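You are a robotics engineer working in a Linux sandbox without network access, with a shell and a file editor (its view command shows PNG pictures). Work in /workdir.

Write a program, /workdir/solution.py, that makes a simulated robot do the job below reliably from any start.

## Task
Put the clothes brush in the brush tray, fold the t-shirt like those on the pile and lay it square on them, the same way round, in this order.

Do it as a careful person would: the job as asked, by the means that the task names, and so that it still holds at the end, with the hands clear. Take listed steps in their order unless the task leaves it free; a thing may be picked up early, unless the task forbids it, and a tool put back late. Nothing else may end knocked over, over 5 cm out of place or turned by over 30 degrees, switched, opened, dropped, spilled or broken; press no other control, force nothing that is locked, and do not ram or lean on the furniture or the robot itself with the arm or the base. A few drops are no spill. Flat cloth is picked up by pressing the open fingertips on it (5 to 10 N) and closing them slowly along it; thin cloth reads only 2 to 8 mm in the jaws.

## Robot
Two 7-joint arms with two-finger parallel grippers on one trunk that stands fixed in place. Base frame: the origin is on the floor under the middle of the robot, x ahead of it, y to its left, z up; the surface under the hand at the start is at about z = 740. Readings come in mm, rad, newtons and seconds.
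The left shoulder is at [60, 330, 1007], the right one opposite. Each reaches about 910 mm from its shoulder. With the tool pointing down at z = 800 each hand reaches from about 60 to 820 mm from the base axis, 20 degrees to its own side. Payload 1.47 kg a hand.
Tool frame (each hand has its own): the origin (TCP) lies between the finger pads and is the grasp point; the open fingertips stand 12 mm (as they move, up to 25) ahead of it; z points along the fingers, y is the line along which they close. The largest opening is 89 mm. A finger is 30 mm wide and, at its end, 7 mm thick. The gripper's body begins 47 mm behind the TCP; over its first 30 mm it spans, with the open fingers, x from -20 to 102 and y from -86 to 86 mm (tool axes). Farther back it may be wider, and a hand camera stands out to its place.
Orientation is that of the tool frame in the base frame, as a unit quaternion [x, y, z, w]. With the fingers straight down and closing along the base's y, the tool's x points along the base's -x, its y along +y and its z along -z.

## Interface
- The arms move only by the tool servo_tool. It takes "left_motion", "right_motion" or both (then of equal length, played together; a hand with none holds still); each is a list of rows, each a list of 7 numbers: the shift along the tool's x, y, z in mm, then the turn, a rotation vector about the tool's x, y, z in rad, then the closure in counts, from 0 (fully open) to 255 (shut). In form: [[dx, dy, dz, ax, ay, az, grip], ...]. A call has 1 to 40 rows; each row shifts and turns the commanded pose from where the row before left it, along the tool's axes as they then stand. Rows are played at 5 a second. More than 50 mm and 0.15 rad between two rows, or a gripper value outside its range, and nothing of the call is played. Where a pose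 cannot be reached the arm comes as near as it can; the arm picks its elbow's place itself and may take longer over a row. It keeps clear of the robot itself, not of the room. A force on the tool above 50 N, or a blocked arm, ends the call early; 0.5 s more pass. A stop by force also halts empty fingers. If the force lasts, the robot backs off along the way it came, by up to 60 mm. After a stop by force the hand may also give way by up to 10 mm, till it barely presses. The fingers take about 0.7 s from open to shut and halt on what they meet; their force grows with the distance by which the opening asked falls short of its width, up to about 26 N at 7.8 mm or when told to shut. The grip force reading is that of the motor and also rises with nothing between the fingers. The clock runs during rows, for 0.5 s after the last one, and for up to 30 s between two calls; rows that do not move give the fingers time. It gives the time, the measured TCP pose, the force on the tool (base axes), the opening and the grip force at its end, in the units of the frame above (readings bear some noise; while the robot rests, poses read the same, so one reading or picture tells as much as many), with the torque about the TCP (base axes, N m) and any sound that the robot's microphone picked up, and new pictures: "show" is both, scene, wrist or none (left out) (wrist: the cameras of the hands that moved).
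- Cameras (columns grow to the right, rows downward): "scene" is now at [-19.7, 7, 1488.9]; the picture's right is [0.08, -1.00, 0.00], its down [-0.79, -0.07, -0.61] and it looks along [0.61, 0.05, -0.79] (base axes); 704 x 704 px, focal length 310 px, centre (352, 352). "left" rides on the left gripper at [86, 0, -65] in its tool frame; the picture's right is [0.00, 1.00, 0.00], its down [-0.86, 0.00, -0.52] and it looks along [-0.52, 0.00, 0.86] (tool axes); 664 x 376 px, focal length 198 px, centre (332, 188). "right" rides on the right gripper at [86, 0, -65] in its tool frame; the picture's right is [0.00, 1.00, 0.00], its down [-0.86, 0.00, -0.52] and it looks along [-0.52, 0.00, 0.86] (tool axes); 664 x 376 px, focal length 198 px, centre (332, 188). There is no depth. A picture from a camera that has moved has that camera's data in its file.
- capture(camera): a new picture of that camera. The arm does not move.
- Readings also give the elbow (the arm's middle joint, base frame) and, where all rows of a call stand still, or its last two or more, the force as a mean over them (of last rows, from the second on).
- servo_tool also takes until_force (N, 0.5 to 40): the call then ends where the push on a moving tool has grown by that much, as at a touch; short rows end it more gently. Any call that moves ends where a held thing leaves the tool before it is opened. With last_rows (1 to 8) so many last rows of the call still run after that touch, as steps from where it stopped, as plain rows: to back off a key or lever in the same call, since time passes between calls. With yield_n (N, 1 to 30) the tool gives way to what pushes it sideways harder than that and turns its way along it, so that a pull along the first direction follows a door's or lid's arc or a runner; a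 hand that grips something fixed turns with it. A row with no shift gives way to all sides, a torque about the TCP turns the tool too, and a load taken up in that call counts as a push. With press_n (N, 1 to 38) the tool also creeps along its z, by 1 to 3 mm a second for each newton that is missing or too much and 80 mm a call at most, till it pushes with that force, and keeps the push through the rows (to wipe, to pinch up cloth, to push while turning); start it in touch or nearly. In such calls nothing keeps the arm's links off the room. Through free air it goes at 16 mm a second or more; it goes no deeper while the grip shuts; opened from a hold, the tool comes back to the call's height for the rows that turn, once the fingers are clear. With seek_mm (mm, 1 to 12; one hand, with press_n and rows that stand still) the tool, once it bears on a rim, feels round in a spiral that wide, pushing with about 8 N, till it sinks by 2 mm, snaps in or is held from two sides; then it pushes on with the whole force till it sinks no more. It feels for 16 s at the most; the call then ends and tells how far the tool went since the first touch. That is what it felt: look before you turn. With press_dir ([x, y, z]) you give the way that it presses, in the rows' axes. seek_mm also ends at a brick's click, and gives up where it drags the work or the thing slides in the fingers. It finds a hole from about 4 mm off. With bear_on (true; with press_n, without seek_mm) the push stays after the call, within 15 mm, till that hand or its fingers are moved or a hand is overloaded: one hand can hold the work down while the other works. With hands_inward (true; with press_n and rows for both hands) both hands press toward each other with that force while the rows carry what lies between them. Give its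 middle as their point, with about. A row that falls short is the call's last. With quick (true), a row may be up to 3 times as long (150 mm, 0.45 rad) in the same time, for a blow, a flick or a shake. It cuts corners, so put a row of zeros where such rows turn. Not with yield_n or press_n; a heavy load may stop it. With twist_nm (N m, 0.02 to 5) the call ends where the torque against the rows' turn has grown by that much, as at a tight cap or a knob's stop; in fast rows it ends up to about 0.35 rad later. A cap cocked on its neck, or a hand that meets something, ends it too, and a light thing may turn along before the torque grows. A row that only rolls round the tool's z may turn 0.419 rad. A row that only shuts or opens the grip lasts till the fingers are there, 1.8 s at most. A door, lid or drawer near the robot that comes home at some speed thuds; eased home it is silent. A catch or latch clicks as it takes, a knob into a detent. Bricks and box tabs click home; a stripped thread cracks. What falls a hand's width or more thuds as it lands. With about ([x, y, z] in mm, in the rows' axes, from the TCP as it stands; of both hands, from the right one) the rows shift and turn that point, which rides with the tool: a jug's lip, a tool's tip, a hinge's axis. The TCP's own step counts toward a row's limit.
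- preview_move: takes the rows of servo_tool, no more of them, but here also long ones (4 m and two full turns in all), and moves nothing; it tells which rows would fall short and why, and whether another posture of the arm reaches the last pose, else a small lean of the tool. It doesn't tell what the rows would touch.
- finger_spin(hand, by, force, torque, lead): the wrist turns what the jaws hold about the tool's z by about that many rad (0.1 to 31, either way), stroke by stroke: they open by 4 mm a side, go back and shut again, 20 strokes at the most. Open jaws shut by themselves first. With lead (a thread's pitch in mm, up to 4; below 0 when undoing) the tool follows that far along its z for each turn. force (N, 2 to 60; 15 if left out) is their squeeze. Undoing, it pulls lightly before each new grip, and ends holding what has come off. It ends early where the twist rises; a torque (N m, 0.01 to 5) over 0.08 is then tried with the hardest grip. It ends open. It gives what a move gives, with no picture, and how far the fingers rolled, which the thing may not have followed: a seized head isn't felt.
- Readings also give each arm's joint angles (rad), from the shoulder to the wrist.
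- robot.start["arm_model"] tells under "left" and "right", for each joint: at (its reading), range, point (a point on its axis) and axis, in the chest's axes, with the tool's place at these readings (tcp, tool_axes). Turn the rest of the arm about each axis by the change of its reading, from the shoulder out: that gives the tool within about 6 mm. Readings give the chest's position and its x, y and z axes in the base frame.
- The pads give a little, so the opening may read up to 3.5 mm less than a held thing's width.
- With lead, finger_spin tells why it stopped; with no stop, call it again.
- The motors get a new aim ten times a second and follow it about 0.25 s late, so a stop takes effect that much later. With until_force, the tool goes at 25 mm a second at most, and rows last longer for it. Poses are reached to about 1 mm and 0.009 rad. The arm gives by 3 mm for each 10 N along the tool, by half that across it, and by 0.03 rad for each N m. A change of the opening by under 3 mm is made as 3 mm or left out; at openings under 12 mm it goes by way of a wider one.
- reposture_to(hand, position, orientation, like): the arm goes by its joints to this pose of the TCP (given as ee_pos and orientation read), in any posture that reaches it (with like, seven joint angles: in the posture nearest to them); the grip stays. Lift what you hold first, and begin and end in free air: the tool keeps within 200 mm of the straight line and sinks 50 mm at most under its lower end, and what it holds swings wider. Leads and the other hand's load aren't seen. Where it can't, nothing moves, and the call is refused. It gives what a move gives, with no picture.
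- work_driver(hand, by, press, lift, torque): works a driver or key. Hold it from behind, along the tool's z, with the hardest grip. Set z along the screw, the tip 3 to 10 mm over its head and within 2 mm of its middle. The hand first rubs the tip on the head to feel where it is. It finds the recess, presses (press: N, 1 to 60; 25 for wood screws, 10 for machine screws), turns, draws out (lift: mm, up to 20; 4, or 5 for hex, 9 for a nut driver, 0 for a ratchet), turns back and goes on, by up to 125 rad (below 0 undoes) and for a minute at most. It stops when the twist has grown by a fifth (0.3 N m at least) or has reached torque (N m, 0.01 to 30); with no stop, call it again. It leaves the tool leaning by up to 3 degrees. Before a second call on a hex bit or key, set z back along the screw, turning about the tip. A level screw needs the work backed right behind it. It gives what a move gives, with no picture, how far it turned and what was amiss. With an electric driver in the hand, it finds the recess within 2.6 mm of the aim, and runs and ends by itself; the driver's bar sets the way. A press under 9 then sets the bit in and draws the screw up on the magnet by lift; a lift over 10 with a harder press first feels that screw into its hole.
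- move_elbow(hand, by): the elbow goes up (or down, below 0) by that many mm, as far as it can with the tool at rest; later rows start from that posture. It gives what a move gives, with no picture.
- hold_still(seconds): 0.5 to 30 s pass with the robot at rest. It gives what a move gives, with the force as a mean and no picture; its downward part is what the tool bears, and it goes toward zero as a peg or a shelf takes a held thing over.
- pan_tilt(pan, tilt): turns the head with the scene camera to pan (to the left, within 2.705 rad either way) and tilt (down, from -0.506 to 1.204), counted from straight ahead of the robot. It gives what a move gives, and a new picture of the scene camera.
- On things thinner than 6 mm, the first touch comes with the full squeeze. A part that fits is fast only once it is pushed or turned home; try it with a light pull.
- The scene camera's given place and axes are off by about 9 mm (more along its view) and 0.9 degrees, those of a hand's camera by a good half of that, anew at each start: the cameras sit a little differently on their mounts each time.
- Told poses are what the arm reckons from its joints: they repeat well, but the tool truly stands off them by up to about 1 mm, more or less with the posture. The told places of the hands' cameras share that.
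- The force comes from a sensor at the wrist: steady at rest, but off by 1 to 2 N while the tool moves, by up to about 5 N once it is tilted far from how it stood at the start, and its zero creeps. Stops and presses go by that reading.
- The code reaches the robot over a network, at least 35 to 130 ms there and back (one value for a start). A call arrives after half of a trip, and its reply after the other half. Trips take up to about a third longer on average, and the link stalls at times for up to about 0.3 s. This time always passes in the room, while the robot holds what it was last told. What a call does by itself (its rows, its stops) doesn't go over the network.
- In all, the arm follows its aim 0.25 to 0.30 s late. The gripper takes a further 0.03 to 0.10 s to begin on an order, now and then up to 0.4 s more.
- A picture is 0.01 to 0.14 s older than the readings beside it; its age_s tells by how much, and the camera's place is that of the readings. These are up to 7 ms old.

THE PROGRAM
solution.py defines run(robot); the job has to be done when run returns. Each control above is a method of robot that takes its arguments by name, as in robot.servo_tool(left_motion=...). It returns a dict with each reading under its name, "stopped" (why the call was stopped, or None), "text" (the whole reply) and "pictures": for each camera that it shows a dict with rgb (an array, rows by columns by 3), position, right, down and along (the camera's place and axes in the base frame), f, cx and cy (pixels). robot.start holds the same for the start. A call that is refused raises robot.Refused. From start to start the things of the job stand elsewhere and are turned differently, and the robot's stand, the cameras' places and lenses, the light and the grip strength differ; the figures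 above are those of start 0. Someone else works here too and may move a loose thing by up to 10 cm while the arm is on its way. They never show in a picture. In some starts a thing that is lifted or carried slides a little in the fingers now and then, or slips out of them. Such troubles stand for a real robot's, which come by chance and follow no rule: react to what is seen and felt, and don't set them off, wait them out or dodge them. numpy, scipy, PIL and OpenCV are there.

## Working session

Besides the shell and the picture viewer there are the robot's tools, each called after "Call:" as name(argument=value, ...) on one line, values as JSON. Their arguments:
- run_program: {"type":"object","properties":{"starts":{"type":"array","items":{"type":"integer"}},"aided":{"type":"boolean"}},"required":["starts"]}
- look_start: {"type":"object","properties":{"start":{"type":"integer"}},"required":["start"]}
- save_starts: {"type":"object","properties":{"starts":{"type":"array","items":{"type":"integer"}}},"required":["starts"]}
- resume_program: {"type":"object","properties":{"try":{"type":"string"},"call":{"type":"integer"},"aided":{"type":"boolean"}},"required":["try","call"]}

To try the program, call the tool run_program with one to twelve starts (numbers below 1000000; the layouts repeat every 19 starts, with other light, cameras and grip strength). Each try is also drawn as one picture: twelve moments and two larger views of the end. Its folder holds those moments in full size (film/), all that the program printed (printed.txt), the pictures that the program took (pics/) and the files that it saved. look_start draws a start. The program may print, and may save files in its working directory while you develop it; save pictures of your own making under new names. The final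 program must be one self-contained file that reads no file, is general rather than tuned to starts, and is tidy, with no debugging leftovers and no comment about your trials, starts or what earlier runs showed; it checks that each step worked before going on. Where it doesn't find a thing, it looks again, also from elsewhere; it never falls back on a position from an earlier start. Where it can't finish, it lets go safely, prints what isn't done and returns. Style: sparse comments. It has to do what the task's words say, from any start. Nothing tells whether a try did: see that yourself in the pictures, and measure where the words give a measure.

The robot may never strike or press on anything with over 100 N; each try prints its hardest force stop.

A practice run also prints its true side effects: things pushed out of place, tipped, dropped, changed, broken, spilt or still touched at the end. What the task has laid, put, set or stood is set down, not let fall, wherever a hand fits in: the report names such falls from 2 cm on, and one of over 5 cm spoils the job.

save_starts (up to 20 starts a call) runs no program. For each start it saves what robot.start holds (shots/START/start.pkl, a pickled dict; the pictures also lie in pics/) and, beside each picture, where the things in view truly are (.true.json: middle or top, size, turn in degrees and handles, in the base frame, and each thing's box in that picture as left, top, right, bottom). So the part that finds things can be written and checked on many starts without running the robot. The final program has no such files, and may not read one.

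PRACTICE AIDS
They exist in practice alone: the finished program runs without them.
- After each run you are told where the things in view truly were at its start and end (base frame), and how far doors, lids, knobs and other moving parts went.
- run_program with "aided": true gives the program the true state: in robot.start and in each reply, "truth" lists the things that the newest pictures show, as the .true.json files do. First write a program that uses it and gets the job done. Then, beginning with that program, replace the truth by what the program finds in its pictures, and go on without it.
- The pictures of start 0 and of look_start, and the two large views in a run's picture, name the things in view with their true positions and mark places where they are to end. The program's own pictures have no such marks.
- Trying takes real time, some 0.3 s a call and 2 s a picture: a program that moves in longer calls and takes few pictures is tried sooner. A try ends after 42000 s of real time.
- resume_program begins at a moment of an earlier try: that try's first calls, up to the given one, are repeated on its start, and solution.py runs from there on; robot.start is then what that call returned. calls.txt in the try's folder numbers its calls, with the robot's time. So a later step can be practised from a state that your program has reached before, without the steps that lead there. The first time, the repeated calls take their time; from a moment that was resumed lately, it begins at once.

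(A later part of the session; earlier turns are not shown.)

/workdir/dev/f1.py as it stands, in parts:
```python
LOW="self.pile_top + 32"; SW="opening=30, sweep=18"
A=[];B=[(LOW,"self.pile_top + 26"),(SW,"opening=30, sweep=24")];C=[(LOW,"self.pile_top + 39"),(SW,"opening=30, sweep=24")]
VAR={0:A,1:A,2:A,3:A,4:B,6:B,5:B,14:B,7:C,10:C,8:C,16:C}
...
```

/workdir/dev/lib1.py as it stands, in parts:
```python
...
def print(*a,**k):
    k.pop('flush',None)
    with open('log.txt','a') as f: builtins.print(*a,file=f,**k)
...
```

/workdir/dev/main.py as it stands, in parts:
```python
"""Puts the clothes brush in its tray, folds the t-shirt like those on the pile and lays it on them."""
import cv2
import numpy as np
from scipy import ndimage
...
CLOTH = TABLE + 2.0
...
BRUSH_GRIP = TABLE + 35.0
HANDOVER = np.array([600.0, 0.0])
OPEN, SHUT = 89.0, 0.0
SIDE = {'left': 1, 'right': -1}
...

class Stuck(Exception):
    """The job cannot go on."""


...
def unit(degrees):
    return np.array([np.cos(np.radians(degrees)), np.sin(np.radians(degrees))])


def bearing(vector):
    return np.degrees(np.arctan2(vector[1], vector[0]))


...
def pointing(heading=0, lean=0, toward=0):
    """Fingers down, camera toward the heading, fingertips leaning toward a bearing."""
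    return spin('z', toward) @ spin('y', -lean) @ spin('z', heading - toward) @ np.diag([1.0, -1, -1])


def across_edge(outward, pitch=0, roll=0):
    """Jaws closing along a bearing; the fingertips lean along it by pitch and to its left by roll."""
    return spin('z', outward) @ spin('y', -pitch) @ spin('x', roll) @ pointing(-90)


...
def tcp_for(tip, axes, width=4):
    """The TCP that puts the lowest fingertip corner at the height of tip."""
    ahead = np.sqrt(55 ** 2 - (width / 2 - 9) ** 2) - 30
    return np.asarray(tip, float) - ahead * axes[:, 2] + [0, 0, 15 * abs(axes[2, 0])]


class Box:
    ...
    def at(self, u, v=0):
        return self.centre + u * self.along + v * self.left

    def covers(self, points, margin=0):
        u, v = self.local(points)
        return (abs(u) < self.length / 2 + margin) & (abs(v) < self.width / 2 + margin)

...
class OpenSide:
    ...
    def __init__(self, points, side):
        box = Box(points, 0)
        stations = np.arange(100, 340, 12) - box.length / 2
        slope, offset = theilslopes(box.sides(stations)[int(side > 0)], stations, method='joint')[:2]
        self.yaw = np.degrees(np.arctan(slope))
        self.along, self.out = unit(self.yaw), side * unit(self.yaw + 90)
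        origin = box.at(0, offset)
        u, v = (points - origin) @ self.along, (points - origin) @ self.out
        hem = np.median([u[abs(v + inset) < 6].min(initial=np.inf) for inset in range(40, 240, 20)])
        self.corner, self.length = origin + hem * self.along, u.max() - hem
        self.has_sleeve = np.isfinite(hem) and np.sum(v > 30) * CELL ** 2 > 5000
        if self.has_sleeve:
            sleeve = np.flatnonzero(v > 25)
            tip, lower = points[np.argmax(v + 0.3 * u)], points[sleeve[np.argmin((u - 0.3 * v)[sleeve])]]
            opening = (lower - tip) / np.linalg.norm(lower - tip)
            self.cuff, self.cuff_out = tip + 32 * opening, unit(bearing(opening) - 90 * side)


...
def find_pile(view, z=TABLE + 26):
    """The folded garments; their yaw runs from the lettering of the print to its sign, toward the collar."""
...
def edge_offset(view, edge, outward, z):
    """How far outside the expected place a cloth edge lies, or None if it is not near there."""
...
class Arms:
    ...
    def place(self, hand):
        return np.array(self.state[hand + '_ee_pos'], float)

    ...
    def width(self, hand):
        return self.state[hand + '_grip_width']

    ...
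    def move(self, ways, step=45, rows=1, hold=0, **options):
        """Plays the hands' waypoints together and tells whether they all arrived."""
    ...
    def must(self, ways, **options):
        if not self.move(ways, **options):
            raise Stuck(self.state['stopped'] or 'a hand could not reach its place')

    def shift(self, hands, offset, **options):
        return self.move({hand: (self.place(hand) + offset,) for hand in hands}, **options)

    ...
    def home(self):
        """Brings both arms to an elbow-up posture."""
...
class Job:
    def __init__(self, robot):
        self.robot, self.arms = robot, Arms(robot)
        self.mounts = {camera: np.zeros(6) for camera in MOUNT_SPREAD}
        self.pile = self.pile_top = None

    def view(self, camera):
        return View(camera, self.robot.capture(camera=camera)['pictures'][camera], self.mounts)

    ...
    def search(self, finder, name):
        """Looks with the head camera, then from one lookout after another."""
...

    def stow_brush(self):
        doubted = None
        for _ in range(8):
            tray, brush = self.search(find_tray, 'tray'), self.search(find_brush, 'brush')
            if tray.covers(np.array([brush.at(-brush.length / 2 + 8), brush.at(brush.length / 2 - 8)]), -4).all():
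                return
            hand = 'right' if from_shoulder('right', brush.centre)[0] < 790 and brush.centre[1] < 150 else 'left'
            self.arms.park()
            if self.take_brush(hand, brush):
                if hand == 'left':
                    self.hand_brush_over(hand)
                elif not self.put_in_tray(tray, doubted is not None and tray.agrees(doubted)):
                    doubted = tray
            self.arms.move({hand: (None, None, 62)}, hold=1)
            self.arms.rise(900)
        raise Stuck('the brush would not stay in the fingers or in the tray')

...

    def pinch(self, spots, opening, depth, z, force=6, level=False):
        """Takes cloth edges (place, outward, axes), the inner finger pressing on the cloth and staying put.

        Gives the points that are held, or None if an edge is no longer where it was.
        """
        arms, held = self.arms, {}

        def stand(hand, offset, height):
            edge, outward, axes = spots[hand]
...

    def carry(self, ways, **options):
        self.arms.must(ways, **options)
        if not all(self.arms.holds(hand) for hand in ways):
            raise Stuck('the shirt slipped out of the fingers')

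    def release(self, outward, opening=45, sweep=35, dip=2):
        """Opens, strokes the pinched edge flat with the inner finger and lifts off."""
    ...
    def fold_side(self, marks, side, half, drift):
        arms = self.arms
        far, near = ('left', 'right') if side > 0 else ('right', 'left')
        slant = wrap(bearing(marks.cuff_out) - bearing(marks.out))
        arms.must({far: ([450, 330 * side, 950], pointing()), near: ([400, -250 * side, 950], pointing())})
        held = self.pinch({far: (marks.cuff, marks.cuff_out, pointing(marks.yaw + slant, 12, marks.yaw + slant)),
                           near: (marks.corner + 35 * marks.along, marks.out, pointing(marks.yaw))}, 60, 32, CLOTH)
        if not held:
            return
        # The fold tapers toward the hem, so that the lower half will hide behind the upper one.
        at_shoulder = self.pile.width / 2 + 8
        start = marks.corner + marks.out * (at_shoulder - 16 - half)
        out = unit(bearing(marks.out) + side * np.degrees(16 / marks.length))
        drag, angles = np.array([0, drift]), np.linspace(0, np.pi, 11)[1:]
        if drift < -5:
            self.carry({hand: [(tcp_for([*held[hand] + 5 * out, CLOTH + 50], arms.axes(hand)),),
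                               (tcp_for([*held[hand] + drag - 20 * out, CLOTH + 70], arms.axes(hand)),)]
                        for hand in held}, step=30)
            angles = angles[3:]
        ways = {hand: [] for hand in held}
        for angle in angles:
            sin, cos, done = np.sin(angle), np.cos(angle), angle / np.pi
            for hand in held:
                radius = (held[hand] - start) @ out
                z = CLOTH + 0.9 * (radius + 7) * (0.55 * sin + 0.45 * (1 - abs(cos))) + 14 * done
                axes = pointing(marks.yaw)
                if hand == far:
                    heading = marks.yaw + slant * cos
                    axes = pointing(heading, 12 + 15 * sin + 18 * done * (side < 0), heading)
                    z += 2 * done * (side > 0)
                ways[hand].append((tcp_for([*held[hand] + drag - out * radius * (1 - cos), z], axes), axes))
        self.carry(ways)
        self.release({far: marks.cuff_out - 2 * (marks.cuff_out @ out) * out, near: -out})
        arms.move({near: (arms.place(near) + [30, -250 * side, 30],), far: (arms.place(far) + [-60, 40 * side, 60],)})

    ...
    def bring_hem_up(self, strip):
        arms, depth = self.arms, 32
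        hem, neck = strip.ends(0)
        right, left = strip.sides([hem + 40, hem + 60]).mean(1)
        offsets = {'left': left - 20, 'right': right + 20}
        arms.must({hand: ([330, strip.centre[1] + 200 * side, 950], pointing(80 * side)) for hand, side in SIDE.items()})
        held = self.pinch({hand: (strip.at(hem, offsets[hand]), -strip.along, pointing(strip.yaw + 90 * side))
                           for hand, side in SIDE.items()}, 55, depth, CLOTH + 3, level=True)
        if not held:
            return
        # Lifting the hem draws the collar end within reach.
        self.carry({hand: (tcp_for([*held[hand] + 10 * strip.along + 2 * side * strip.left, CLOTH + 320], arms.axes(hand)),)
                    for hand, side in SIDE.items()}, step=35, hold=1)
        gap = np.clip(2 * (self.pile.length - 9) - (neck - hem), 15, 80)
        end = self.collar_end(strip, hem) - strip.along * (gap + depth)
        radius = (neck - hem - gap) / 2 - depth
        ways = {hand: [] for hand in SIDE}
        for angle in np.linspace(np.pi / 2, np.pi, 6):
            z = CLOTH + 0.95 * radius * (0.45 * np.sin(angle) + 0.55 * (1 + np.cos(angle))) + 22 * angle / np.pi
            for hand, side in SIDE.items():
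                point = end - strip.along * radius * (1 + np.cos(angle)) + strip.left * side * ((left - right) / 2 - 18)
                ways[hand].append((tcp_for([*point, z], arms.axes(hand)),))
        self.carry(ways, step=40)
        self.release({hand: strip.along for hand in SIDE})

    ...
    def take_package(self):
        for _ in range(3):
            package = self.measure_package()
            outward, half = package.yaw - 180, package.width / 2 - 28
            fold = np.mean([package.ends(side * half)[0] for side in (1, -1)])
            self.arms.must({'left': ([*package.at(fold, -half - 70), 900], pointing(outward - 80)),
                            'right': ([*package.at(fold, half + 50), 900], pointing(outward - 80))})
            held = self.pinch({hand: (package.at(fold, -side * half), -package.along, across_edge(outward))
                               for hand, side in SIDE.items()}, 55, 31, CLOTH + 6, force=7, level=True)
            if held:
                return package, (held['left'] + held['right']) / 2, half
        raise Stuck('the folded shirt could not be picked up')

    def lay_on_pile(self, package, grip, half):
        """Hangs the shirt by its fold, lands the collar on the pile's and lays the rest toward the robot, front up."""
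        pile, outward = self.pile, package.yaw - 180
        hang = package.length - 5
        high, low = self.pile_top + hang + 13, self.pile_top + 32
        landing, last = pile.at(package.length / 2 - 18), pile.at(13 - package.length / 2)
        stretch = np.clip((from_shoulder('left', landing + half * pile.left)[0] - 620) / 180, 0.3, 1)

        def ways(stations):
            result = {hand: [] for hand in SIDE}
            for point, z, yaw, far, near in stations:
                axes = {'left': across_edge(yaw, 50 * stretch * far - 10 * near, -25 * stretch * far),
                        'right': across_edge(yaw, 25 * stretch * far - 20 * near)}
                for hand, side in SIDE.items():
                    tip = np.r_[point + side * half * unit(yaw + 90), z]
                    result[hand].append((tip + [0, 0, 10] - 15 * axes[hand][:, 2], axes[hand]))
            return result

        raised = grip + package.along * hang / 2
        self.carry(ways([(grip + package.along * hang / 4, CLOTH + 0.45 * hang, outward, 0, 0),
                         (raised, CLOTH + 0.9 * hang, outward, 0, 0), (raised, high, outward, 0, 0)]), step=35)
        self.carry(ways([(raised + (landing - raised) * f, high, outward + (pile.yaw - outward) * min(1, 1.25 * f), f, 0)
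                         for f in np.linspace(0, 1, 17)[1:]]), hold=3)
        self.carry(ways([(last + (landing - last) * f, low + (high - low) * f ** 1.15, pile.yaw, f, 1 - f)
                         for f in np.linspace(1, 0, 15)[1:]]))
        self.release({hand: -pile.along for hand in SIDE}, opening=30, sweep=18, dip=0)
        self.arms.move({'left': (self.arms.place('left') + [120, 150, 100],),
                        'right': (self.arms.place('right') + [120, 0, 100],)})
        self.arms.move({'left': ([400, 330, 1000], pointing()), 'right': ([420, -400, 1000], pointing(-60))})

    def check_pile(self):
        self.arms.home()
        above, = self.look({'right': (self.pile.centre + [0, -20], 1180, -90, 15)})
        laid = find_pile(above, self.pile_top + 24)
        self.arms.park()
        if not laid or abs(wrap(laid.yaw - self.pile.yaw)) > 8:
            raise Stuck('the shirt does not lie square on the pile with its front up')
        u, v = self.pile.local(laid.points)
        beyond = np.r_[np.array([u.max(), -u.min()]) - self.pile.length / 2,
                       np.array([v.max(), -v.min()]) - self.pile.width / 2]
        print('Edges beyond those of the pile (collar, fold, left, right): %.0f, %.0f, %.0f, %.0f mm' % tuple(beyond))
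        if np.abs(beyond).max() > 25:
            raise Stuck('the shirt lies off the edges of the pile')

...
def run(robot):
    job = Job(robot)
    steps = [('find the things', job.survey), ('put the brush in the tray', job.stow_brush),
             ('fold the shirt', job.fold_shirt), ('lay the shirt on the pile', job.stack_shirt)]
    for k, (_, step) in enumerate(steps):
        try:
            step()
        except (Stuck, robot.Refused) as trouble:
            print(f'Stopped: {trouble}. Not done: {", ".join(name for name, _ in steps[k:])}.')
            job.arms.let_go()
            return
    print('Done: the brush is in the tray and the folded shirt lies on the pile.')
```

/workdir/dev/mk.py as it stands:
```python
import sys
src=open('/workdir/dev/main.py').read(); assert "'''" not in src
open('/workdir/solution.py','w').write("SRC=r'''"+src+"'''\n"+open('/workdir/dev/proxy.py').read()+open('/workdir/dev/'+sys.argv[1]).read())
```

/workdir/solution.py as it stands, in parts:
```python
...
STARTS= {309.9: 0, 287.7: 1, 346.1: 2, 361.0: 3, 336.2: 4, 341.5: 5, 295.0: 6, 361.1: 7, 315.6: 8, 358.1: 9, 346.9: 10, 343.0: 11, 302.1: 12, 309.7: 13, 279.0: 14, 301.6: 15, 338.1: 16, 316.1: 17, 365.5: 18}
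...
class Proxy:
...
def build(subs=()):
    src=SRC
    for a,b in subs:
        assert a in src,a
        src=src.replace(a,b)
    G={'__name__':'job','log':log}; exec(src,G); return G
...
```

```bash
cd /workdir/dev; cp main.py main012.py; python - <<'EOF'
s=open('main.py').read()
def sub(a,b):
    global s
    assert s.count(a)==1,(s.count(a),a)
    s=s.replace(a,b)
sub('import cv2\n','from collections import namedtuple\n\nimport cv2\n')
sub('''

class Stuck(Exception):''','''
# Where to take a cloth edge: the inner finger stands depth inside the edge, the other one outside it.
Spot = namedtuple('Spot', 'edge outward axes depth opening')


class Stuck(Exception):''')
sub('''            self.cuff, self.cuff_out = tip + 32 * opening, unit(bearing(opening) - 90 * side)
''','''            self.cuff_out = unit(bearing(opening) - 90 * side)
            self.cuffs = [tip + k * opening for k in (40, 50, 65, 80)]
''')
sub("self.pile = self.pile_top = None","self.tray = self.pile = self.pile_top = None")
sub('''    def stow_brush(self):
        doubted = None
        for _ in range(8):
            tray, brush = self.search(find_tray, 'tray'), self.search(find_brush, 'brush')
            if tray.covers(np.array([brush.at(-brush.length / 2 + 8), brush.at(brush.length / 2 - 8)]), -4).all():
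                return
''','''    def loose_brush(self):
        """The brush, or None if it lies in the tray."""
        self.tray, brush = self.search(find_tray, 'tray'), self.search(find_brush, 'brush')
        ends = np.array([brush.at(end * (brush.length / 2 - 8)) for end in (1, -1)])
        return None if self.tray.covers(ends, -4).all() else brush

    def stow_brush(self):
        doubted = None
        for _ in range(8):
            brush, tray = self.loose_brush(), self.tray
            if not brush:
                return
''')
a=s.index("    def pinch(self"); b=s.index("    def carry(self")
s=s[:a]+'''    def pinch(self, spots, z, force=6, level=False):
        """Takes cloth edges, the inner finger pressing on the cloth and staying put.

        Gives the points that are held, or None if an edge is no longer where it was.
        """
        arms, held = self.arms, {}

        def stand(hand, offset, height):
            edge, outward, axes, depth, opening = spots[hand]
            return tcp_for([*edge + outward * (offset + opening / 2 - depth), z + height], axes, opening), axes, opening

        for attempt, least in enumerate((2.6, 2.6, 1.2)):
            todo = {hand: spot for hand, spot in spots.items() if hand not in held}
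            for hand in todo:
                arms.must({hand: stand(hand, 0, 45)}, hold=1)
            offsets = [edge_offset(self.view(hand), spot.edge, spot.outward, z + 2) for hand, spot in todo.items()]
            if None in offsets:
                break
            offsets = dict(zip(todo, np.full(len(todo), np.mean(offsets)) if level else offsets))
            arms.must({hand: [stand(hand, offsets[hand], height) for height in (30, -0.5)] for hand in todo}, step=15)
            arms.move({hand: (arms.place(hand) - np.r_[spot.outward, 0] * (spot.opening / 2 - 3), None, SHUT)
                       for hand, spot in todo.items()}, rows=6, hold=3, press_n=force + 1.5 * attempt)
            for hand, spot in todo.items():
                if least < arms.width(hand) < 16:
                    held[hand] = spot.edge + spot.outward * (offsets[hand] - spot.depth)
                else:
                    self.release({hand: spot.outward}, spot.opening, sweep=0, dip=-2)
            if len(held) == len(spots):
                return held
        if held:
            self.release({hand: spots[hand].outward for hand in held})
        return None

'''+s[b:]
sub('''        arms.must({far: ([450, 330 * side, 950], pointing()), near: ([400, -250 * side, 950], pointing())})
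        held = self.pinch({far: (marks.cuff, marks.cuff_out, pointing(marks.yaw + slant, 12, marks.yaw + slant)),
                           near: (marks.corner + 35 * marks.along, marks.out, pointing(marks.yaw))}, 60, 32, CLOTH)
''','''        cuff = next((point for point in marks.cuffs if not self.tray.covers(point + 20 * marks.cuff_out, 28)), marks.cuffs[-1])
        # On the left the near hand leans back, out from under the other arm.
        back = 10 * (side > 0)
        arms.home()
        arms.must({far: ([450, 330 * side, 950], pointing()), near: ([400, -250 * side, 950], pointing())})
        held = self.pinch({
            far: Spot(cuff, marks.cuff_out, pointing(marks.yaw + slant, 12, marks.yaw + slant), 42, 52),
            near: Spot(marks.corner + 35 * marks.along, marks.out, pointing(marks.yaw, -back, marks.yaw), 32, 60)}, CLOTH)
''')
sub('''        at_shoulder = self.pile.width / 2 + 8
        start = marks.corner + marks.out * (at_shoulder - 16 - half)
        out = unit(bearing(marks.out) + side * np.degrees(16 / marks.length))
''','''        at_shoulder, taper = self.pile.width / 2 + 1, 4
        start = marks.corner + marks.out * (at_shoulder - taper - half)
        out = unit(bearing(marks.out) + side * np.degrees(taper / marks.length))
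''')
sub('''                z = CLOTH + 0.9 * (radius + 7) * (0.55 * sin + 0.45 * (1 - abs(cos))) + 14 * done
                axes = pointing(marks.yaw)
''','''                z = CLOTH + (1.02 * radius - 14) * (0.55 * sin + 0.45 * (1 - abs(cos))) + 14 * done
                axes = pointing(marks.yaw, -back * (1 - done), marks.yaw)
''')
sub('''        arms, depth = self.arms, 32
''','''        arms, depth, inset, tilt = self.arms, 32, 20, 0
''')
sub("offsets = {'left': left - 20, 'right': right + 20}","offsets = {'left': left - inset, 'right': right + inset}")
sub('''        held = self.pinch({hand: (strip.at(hem, offsets[hand]), -strip.along, pointing(strip.yaw + 90 * side))
                           for hand, side in SIDE.items()}, 55, depth, CLOTH + 3, level=True)
''','''        held = self.pinch({hand: Spot(strip.at(hem, offsets[hand]), -strip.along,
                                      pointing(strip.yaw + 90 * side, tilt, strip.yaw), depth, 48)
                           for hand, side in SIDE.items()}, CLOTH + 3, level=True)
''')
sub("((left - right) / 2 - 18)","((left - right) / 2 - inset + 2)")
sub('''            held = self.pinch({hand: (package.at(fold, -side * half), -package.along, across_edge(outward))
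                               for hand, side in SIDE.items()}, 55, 31, CLOTH + 6, force=7, level=True)
''','''            held = self.pinch({hand: Spot(package.at(fold, -side * half), -package.along, across_edge(outward), FOLD_DEPTH, 62)
                               for hand, side in SIDE.items()}, CLOTH + 6, force=7, level=True)
''')
sub("HANDOVER =","FOLD_DEPTH = 42.0\nHANDOVER =")
sub("hang = package.length - 5","hang = package.length - FOLD_DEPTH + 26")
sub("self.pile_top + 32","self.pile_top + 39")
sub("pile.at(package.length / 2 - 18), pile.at(13 - package.length / 2)","pile.at(package.length / 2 - 10, 6), pile.at(FOLD_DEPTH - 7 - package.length / 2)")
sub("opening=30, sweep=18","opening=30, sweep=28")
sub("laid = find_pile(above, self.pile_top + 24)","laid = find_pile(above, self.pile_top + 28)")
sub('''('lay the shirt on the pile', job.stack_shirt)]''','''('lay the shirt on the pile', job.stack_shirt),
             ('see that the brush is still in the tray', job.stow_brush)]''')
open('main.py','w').write(s)
EOF
python - <<'EOF'
import sys; sys.path.insert(0,'/workdir/dev')
from main import *
# check tilt direction: outer finger (toward -x) must be the lower one
for side in (1,-1):
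    R=pointing(90*side,5,0)
    y=R[:,1]; out=y if y[0]<0 else -y
    print(side,'outer finger dir',out.round(3),'z',R[:,2].round(3))
print(pointing(0,-10,0)[:,2])
EOF
grep -n "pile_top\|TRUTH" /workdir/runs/012_start4/log.txt | tail -5; tail -40 /workdir/runs/012_start4/log.txt | cut -c1-220
```

```text
1 outer finger dir [-0.996  0.    -0.087] z [ 0.087  0.    -0.996]
-1 outer finger dir [-0.996 -0.    -0.087] z [ 0.087  0.    -0.996]
[-0.17364818  0.         -0.98480775]
295:    TRUTH {'name': 'folded blue t-shirt', 'centre': [389.0, -421.0, 769.0], 'size': [286.0, 372.0, 20.0], 'yaw': -90.0, 'tilt': 0, 'foot_top_z': [760.0, 779.0]}
296:    TRUTH {'name': 'folded blue t-shirt', 'centre': [394.0, -418.0, 749.0], 'size': [286.0, 372.0, 20.0], 'yaw': -93.0, 'tilt': 0, 'foot_top_z': [736.0, 762.0]}
308:    TRUTH {'name': 'blue t-shirt', 'centre': [452.0, 74.0, 751.0], 'corners': [[514.0, -122.0, 751.0], [653.0, 107.0, 768.0], [379.0, 277.0, 744.0], [235.0, 57.0, 744.0]], 'top_z': 777.0, 'own_corners': [[342.0, 192.0, 745.0], [291.0, 35.0, 750.0], [439.0, 161.0, 752.0], [366.0, 48.0, 747.0]], 'lies_open': 0.28, 'neck': [297.0, 166.0, 742.0]}
309:    TRUTH {'name': 'folded blue t-shirt', 'centre': [389.0, -421.0, 769.0], 'size': [286.0, 372.0, 20.0], 'yaw': -90.0, 'tilt': 0, 'foot_top_z': [760.0, 779.0]}
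310:    TRUTH {'name': 'folded blue t-shirt', 'centre': [394.0, -418.0, 749.0], 'size': [286.0, 372.0, 20.0], 'yaw': -93.0, 'tilt': 0, 'foot_top_z': [736.0, 762.0]}
    right p=[527.1, -103.2, 815.6] F=[0.0, -0.4, -0.1] w=55.1 q=[-0.06, 0.43, 0.55, 2.02, -0.31, 0.77, 2.78] el=[223.0, -313.0, 1255.0]
#127 [3377s clk None] capture left view<pinch<take_package
#128 [3378s clk None] capture right view<pinch<take_package
#129 [3415s clk 269.9] servo_tool  pinch<take_package<stack_shirt 
    left p=[644.0, 90.0, 770.8] F=[-0.2, 0.2, 4.1] w=55.1 q=[0.27, 0.78, 0.15, 1.49, -0.14, 0.88, -1.65] el=[293.0, 256.0, 1178.0] 
    right p=[528.1, -102.7, 770.6] F=[-0.8, -0.1, 4.0] w=55.6 q=[-0.02, 0.52, 0.48, 2.03, -0.37, 0.68, 2.82] el=[246.0, -309.0, 1238.0]
#130 [3534s clk 272.2] servo_tool  pinch<take_package<stack_shirt 
    left p=[624.2, 100.9, 773.8] F=[1.1, -1.6, 6.5] w=6.5 q=[0.26, 0.7, 0.16, 1.63, -0.14, 0.81, -1.65] el=[280.0, 264.0, 1197.0] 
    right p=[509.2, -89.4, 772.9] F=[1.1, -1.2, 7.5] w=7.6 q=[0.01, 0.49, 0.49, 2.07, -0.37, 0.66, 2.86] el=[238.0, -303.0, 1244.0]
#131 [3708s clk 275.8] servo_tool  lay_on_pile<stack_shirt<_run_code 
    left p=[469.7, 194.4, 1160.6] F=[-0.2, -0.3, -0.4] w=6.5 q=[0.13, -0.1, 0.18, 1.6, 0.02, 1.66, -1.81] el=[79.0, 318.0, 1304.0] 
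    right p=[351.6, 2.0, 1159.9] F=[0.1, 0.0, -0.9] w=7.6 q=[0.09, -0.1, 0.71, 1.57, 0.07, 1.65, 2.91] el=[67.0, -295.0, 1303.0]
#132 [3899s clk 280.2] servo_tool  lay_on_pile<stack_shirt<_run_code 
    left p=[537.8, -302.5, 1157.9] F=[0.0, -0.3, -0.6] w=4.3 q=[0.78, 0.64, 0.36, 1.04, -0.88, 0.75, -0.36] el=[198.0, 166.0, 1214.0] 
    right p=[541.0, -534.4, 1161.2] F=[0.0, -0.3, -0.3] w=7.3 q=[-0.21, -0.14, -0.24, 1.78, 0.17, 1.11, 1.07] el=[65.0, -344.0, 1304.0]
#133 [4018s clk 283.7] servo_tool  lay_on_pile<stack_shirt<_run_code 
    left p=[224.5, -310.2, 824.2] F=[1.3, -0.3, 1.8] w=3.5 q=[0.92, 0.94, 0.59, 1.18, -0.32, 1.18, -0.14] el=[197.0, 104.0, 1143.0] 
    right p=[224.8, -533.6, 823.4] F=[1.1, 0.4, 0.1] w=6.5 q=[-0.45, -0.24, -0.28, 2.72, -0.36, 0.96, 1.11] el=[34.0, -333.0, 1304.0]
#134 [4069s clk 285.5] servo_tool  release<lay_on_pile<stack_shirt 
    left p=[185.8, -310.0, 822.8] F=[0.3, -0.1, 0.4] w=29.7 q=[0.94, 0.91, 0.6, 1.26, -0.32, 1.13, -0.08] el=[187.0, 104.0, 1153.0] 
    right p=[185.7, -533.7, 823.4] F=[0.1, -0.1, -0.5] w=30.0 q=[-0.52, -0.36, -0.32, 2.82, -0.44, 0.97, 1.08] el=[3.0, -316.0, 1299.0]
#135 [4091s clk 286.5] servo_tool  release<lay_on_pile<stack_shirt 
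    left p=[185.1, -309.5, 892.2] F=[0.0, -0.1, -0.2] w=29.7 q=[0.95, 0.83, 0.62, 1.18, -0.29, 1.27, -0.09] el=[178.0, 113.0, 1173.0] 
    right p=[186.1, -532.9, 893.3] F=[-0.1, -0.1, -0.5] w=30.0 q=[-0.49, -0.55, -0.29, 2.72, -0.4, 1.25, 1.04] el=[-44.0, -292.0, 1283.0]
#136 [4098s clk 288.2] servo_tool  lay_on_pile<stack_shirt<_run_code 
    left p=[304.9, -159.6, 992.3] F=[0.3, 0.3, 0.7] w=29.7 q=[0.46, 0.4, 0.72, 1.55, -0.1, 1.35, -0.4] el=[178.0, 233.0, 1262.0] 
    right p=[306.6, -532.7, 993.2] F=[0.0, 0.0, -0.3] w=30.0 q=[-0.36, -0.28, -0.17, 2.23, -0.22, 1.5, 1.1] el=[27.0, -327.0, 1303.0]
#137 [4103s clk 291.4] servo_tool  lay_on_pile<stack_shirt<_run_code 
    left p=[399.8, 330.8, 1000.4] F=[0.0, -0.2, 0.3] w=29.7 q=[-0.23, -0.48, 0.19, 2.39, 0.1, 1.23, -0.09] el=[-23.0, 300.0, 1291.0] 
    right p=[419.9, -400.2, 1000.2] F=[0.0, -0.7, -0.1] w=30.0 q=[-0.14, -0.37, -0.05, 2.31, -0.02, 1.2, 0.87] el=[3.0, -325.0, 1299.0]
#138 [4105s clk 292.5] reposture_to  home<check_pile<stack_shirt 
    left p=[400.6, 330.0, 1000.0] F=[0.0, -0.1, 0.2] w=29.7 q=[-0.0, -0.46, 0.0, 2.39, 0.0, 1.22, -0.01] el=[-24.0, 330.0, 1293.0]
#139 [4108s clk 294.3] reposture_to  home<check_pile<stack_shirt 
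    right p=[399.4, -329.9, 1000.7] F=[-0.1, -0.3, -0.1] w=30.0 q=[0.01, -0.47, -0.0, 2.39, -0.0, 1.22, 0.0] el=[-26.0, -331.0, 1292.0]
#140 [4113s clk 297.7] servo_tool  look<check_pile<stack_shirt 
    right p=[386.9, -376.4, 1094.1] F=[0.1, -0.3, -0.1] w=88.8 q=[-0.4, -0.54, 0.32, 2.18, -0.09, 1.46, 1.46] el=[-34.0, -272.0, 1284.0]
#141 [4114s clk None] capture right view<look<check_pile
#142 [4119s clk 300.3] servo_tool  park<check_pile<stack_shirt 
    left p=[328.9, 520.1, 1000.7] F=[0.0, -0.2, 0.2] w=88.8 q=[-0.3, -0.52, -0.26, 2.42, -0.13, 1.24, 0.04] el=[-42.0, 312.0, 1286.0] 
    right p=[329.3, -519.6, 1000.5] F=[0.2, 0.1, 0.0] w=88.8 q=[-0.24, -0.53, -0.31, 2.41, -0.16, 1.24, 0.07] el=[-46.0, -320.0, 1285.0]
```

```bash
cd /workdir/dev; cat > f2.py <<'EOF'
def H(inset,tilt): return [("self.arms, 32, 20, 0",f"self.arms, 32, {inset}, {tilt}")]
def D(d): return [("FOLD_DEPTH = 42.0",f"FOLD_DEPTH = {d}")]
Ha,Hb,Hc,Hd=H(20,0),H(32,4.5),H(45,4.5),H(22,4.5)
VAR={1:Hb+D(40),2:Hc+D(48),3:Hd+D(40),6:Ha+D(48),11:Hb+D(48),16:Hc+D(40),0:Hd+D(48),4:Ha+D(40),7:Hb+D(40),14:Hc+D(48),9:Hb+D(48),13:Ha+D(44)}
def side_views(G,job):
    a=job.arms
    if job.pile is None: return
    a.home(); job.view('scene'); c=job.pile.centre
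    for hand,s in (('right',-1),('left',1)):
        R=G['pointing'](90*s,30,-90*s); P=np.r_[c+[0,s*330],890]-R@G['CAMERA_PLACE']
        a.move({hand:[(P+[0,0,80],R),(P,)]},hold=1); job.view(hand); a.shift([hand],[0,0,100])
    a.home()
def run(robot):
    S=STARTS[round(robot.start['pictures']['scene']['f'],1)]; G=build(VAR[S]); jobs=[]; Job=G['Job']
    class J(Job):
        def __init__(s,r): Job.__init__(s,r); jobs.append(s)
    G['Job']=J; G['run'](Proxy(robot)); side_views(G,jobs[0])
EOF
python mk.py f2.py; cd ..; python -c "
import solution as s
for k,v in s.VAR.items(): G=s.build(v)
print('ok')"; python -m pyflakes dev/main.py 2>&1 | head; diff dev/main012.py dev/main.py | head -220
```

```text
ok
python3.13: No module named pyflakes
1a2,3
> from collections import namedtuple
> 
13a16
> FOLD_DEPTH = 42.0
28a32,34
> # Where to take a cloth edge: the inner finger stands depth inside the edge, the other one outside it.
> Spot = namedtuple('Spot', 'edge outward axes depth opening')
> 
145c151,152
<             self.cuff, self.cuff_out = tip + 32 * opening, unit(bearing(opening) - 90 * side)
---
>             self.cuff_out = unit(bearing(opening) - 90 * side)
>             self.cuffs = [tip + k * opening for k in (40, 50, 65, 80)]
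421c428
<         self.pile = self.pile_top = None
---
>         self.tray = self.pile = self.pile_top = None
458a466,471
>     def loose_brush(self):
>         """The brush, or None if it lies in the tray."""
>         self.tray, brush = self.search(find_tray, 'tray'), self.search(find_brush, 'brush')
>         ends = np.array([brush.at(end * (brush.length / 2 - 8)) for end in (1, -1)])
>         return None if self.tray.covers(ends, -4).all() else brush
> 
462,463c475,476
<             tray, brush = self.search(find_tray, 'tray'), self.search(find_brush, 'brush')
<             if tray.covers(np.array([brush.at(-brush.length / 2 + 8), brush.at(brush.length / 2 - 8)]), -4).all():
---
>             brush, tray = self.loose_brush(), self.tray
>             if not brush:
564,565c577,578
<     def pinch(self, spots, opening, depth, z, force=6, level=False):
<         """Takes cloth edges (place, outward, axes), the inner finger pressing on the cloth and staying put.
---
>     def pinch(self, spots, z, force=6, level=False):
>         """Takes cloth edges, the inner finger pressing on the cloth and staying put.
572c585
<             edge, outward, axes = spots[hand]
---
>             edge, outward, axes, depth, opening = spots[hand]
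575,577c588,590
<         for attempt in range(3):
<             hands = [hand for hand in spots if hand not in held]
<             for hand in hands:
---
>         for attempt, least in enumerate((2.6, 2.6, 1.2)):
>             todo = {hand: spot for hand, spot in spots.items() if hand not in held}
>             for hand in todo:
579c592
<             offsets = [edge_offset(self.view(hand), *spots[hand][:2], z + 2) for hand in hands]
---
>             offsets = [edge_offset(self.view(hand), spot.edge, spot.outward, z + 2) for hand, spot in todo.items()]
582,588c595,601
<             offsets = dict(zip(hands, np.full(len(hands), np.mean(offsets)) if level else offsets))
<             arms.must({hand: [stand(hand, offsets[hand], 30), stand(hand, offsets[hand], -0.5)] for hand in hands}, step=15)
<             arms.move({hand: (arms.place(hand) - np.r_[spots[hand][1], 0] * (opening / 2 - 3), None, SHUT)
<                        for hand in hands}, rows=6, hold=3, press_n=force + 1.5 * attempt)
<             for hand in hands:
<                 if arms.holds(hand):
<                     held[hand] = spots[hand][0] + spots[hand][1] * (offsets[hand] - depth)
---
>             offsets = dict(zip(todo, np.full(len(todo), np.mean(offsets)) if level else offsets))
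>             arms.must({hand: [stand(hand, offsets[hand], height) for height in (30, -0.5)] for hand in todo}, step=15)
>             arms.move({hand: (arms.place(hand) - np.r_[spot.outward, 0] * (spot.opening / 2 - 3), None, SHUT)
>                        for hand, spot in todo.items()}, rows=6, hold=3, press_n=force + 1.5 * attempt)
>             for hand, spot in todo.items():
>                 if least < arms.width(hand) < 16:
>                     held[hand] = spot.edge + spot.outward * (offsets[hand] - spot.depth)
590c603
<                     arms.move({hand: (arms.place(hand) + [0, 0, 30], None, opening)})
---
>                     self.release({hand: spot.outward}, spot.opening, sweep=0, dip=-2)
594c607
<             self.release({hand: spots[hand][1] for hand in held})
---
>             self.release({hand: spots[hand].outward for hand in held})
637a651,654
>         cuff = next((point for point in marks.cuffs if not self.tray.covers(point + 20 * marks.cuff_out, 28)), marks.cuffs[-1])
>         # On the left the near hand leans back, out from under the other arm.
>         back = 10 * (side > 0)
>         arms.home()
639,640c656,658
<         held = self.pinch({far: (marks.cuff, marks.cuff_out, pointing(marks.yaw + slant, 12, marks.yaw + slant)),
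<                            near: (marks.corner + 35 * marks.along, marks.out, pointing(marks.yaw))}, 60, 32, CLOTH)
---
>         held = self.pinch({
>             far: Spot(cuff, marks.cuff_out, pointing(marks.yaw + slant, 12, marks.yaw + slant), 42, 52),
>             near: Spot(marks.corner + 35 * marks.along, marks.out, pointing(marks.yaw, -back, marks.yaw), 32, 60)}, CLOTH)
644,646c662,664
<         at_shoulder = self.pile.width / 2 + 8
<         start = marks.corner + marks.out * (at_shoulder - 16 - half)
<         out = unit(bearing(marks.out) + side * np.degrees(16 / marks.length))
---
>         at_shoulder, taper = self.pile.width / 2 + 1, 4
>         start = marks.corner + marks.out * (at_shoulder - taper - half)
>         out = unit(bearing(marks.out) + side * np.degrees(taper / marks.length))
658,659c676,677
<                 z = CLOTH + 0.9 * (radius + 7) * (0.55 * sin + 0.45 * (1 - abs(cos))) + 14 * done
<                 axes = pointing(marks.yaw)
---
>                 z = CLOTH + (1.02 * radius - 14) * (0.55 * sin + 0.45 * (1 - abs(cos))) + 14 * done
>                 axes = pointing(marks.yaw, -back * (1 - done), marks.yaw)
683c701
<         arms, depth = self.arms, 32
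---
>         arms, depth, inset, tilt = self.arms, 32, 20, 0
686c704
<         offsets = {'left': left - 20, 'right': right + 20}
---
>         offsets = {'left': left - inset, 'right': right + inset}
688,689c706,708
<         held = self.pinch({hand: (strip.at(hem, offsets[hand]), -strip.along, pointing(strip.yaw + 90 * side))
<                            for hand, side in SIDE.items()}, 55, depth, CLOTH + 3, level=True)
---
>         held = self.pinch({hand: Spot(strip.at(hem, offsets[hand]), -strip.along,
>                                       pointing(strip.yaw + 90 * side, tilt, strip.yaw), depth, 48)
>                            for hand, side in SIDE.items()}, CLOTH + 3, level=True)
702c721
<                 point = end - strip.along * radius * (1 + np.cos(angle)) + strip.left * side * ((left - right) / 2 - 18)
---
>                 point = end - strip.along * radius * (1 + np.cos(angle)) + strip.left * side * ((left - right) / 2 - inset + 2)
760,761c779,780
<             held = self.pinch({hand: (package.at(fold, -side * half), -package.along, across_edge(outward))
<                                for hand, side in SIDE.items()}, 55, 31, CLOTH + 6, force=7, level=True)
---
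>             held = self.pinch({hand: Spot(package.at(fold, -side * half), -package.along, across_edge(outward), FOLD_DEPTH, 62)
>                                for hand, side in SIDE.items()}, CLOTH + 6, force=7, level=True)
769,771c788,790
<         hang = package.length - 5
<         high, low = self.pile_top + hang + 13, self.pile_top + 32
<         landing, last = pile.at(package.length / 2 - 18), pile.at(13 - package.length / 2)
---
>         hang = package.length - FOLD_DEPTH + 26
>         high, low = self.pile_top + hang + 13, self.pile_top + 39
>         landing, last = pile.at(package.length / 2 - 10, 6), pile.at(FOLD_DEPTH - 7 - package.length / 2)
791c810
<         self.release({hand: -pile.along for hand in SIDE}, opening=30, sweep=18, dip=0)
---
>         self.release({hand: -pile.along for hand in SIDE}, opening=30, sweep=28, dip=0)
799c818
<         laid = find_pile(above, self.pile_top + 24)
---
>         laid = find_pile(above, self.pile_top + 28)
825c844,845
<              ('fold the shirt', job.fold_shirt), ('lay the shirt on the pile', job.stack_shirt)]
---
>              ('fold the shirt', job.fold_shirt), ('lay the shirt on the pile', job.stack_shirt),
>              ('see that the brush is still in the tray', job.stow_brush)]
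```

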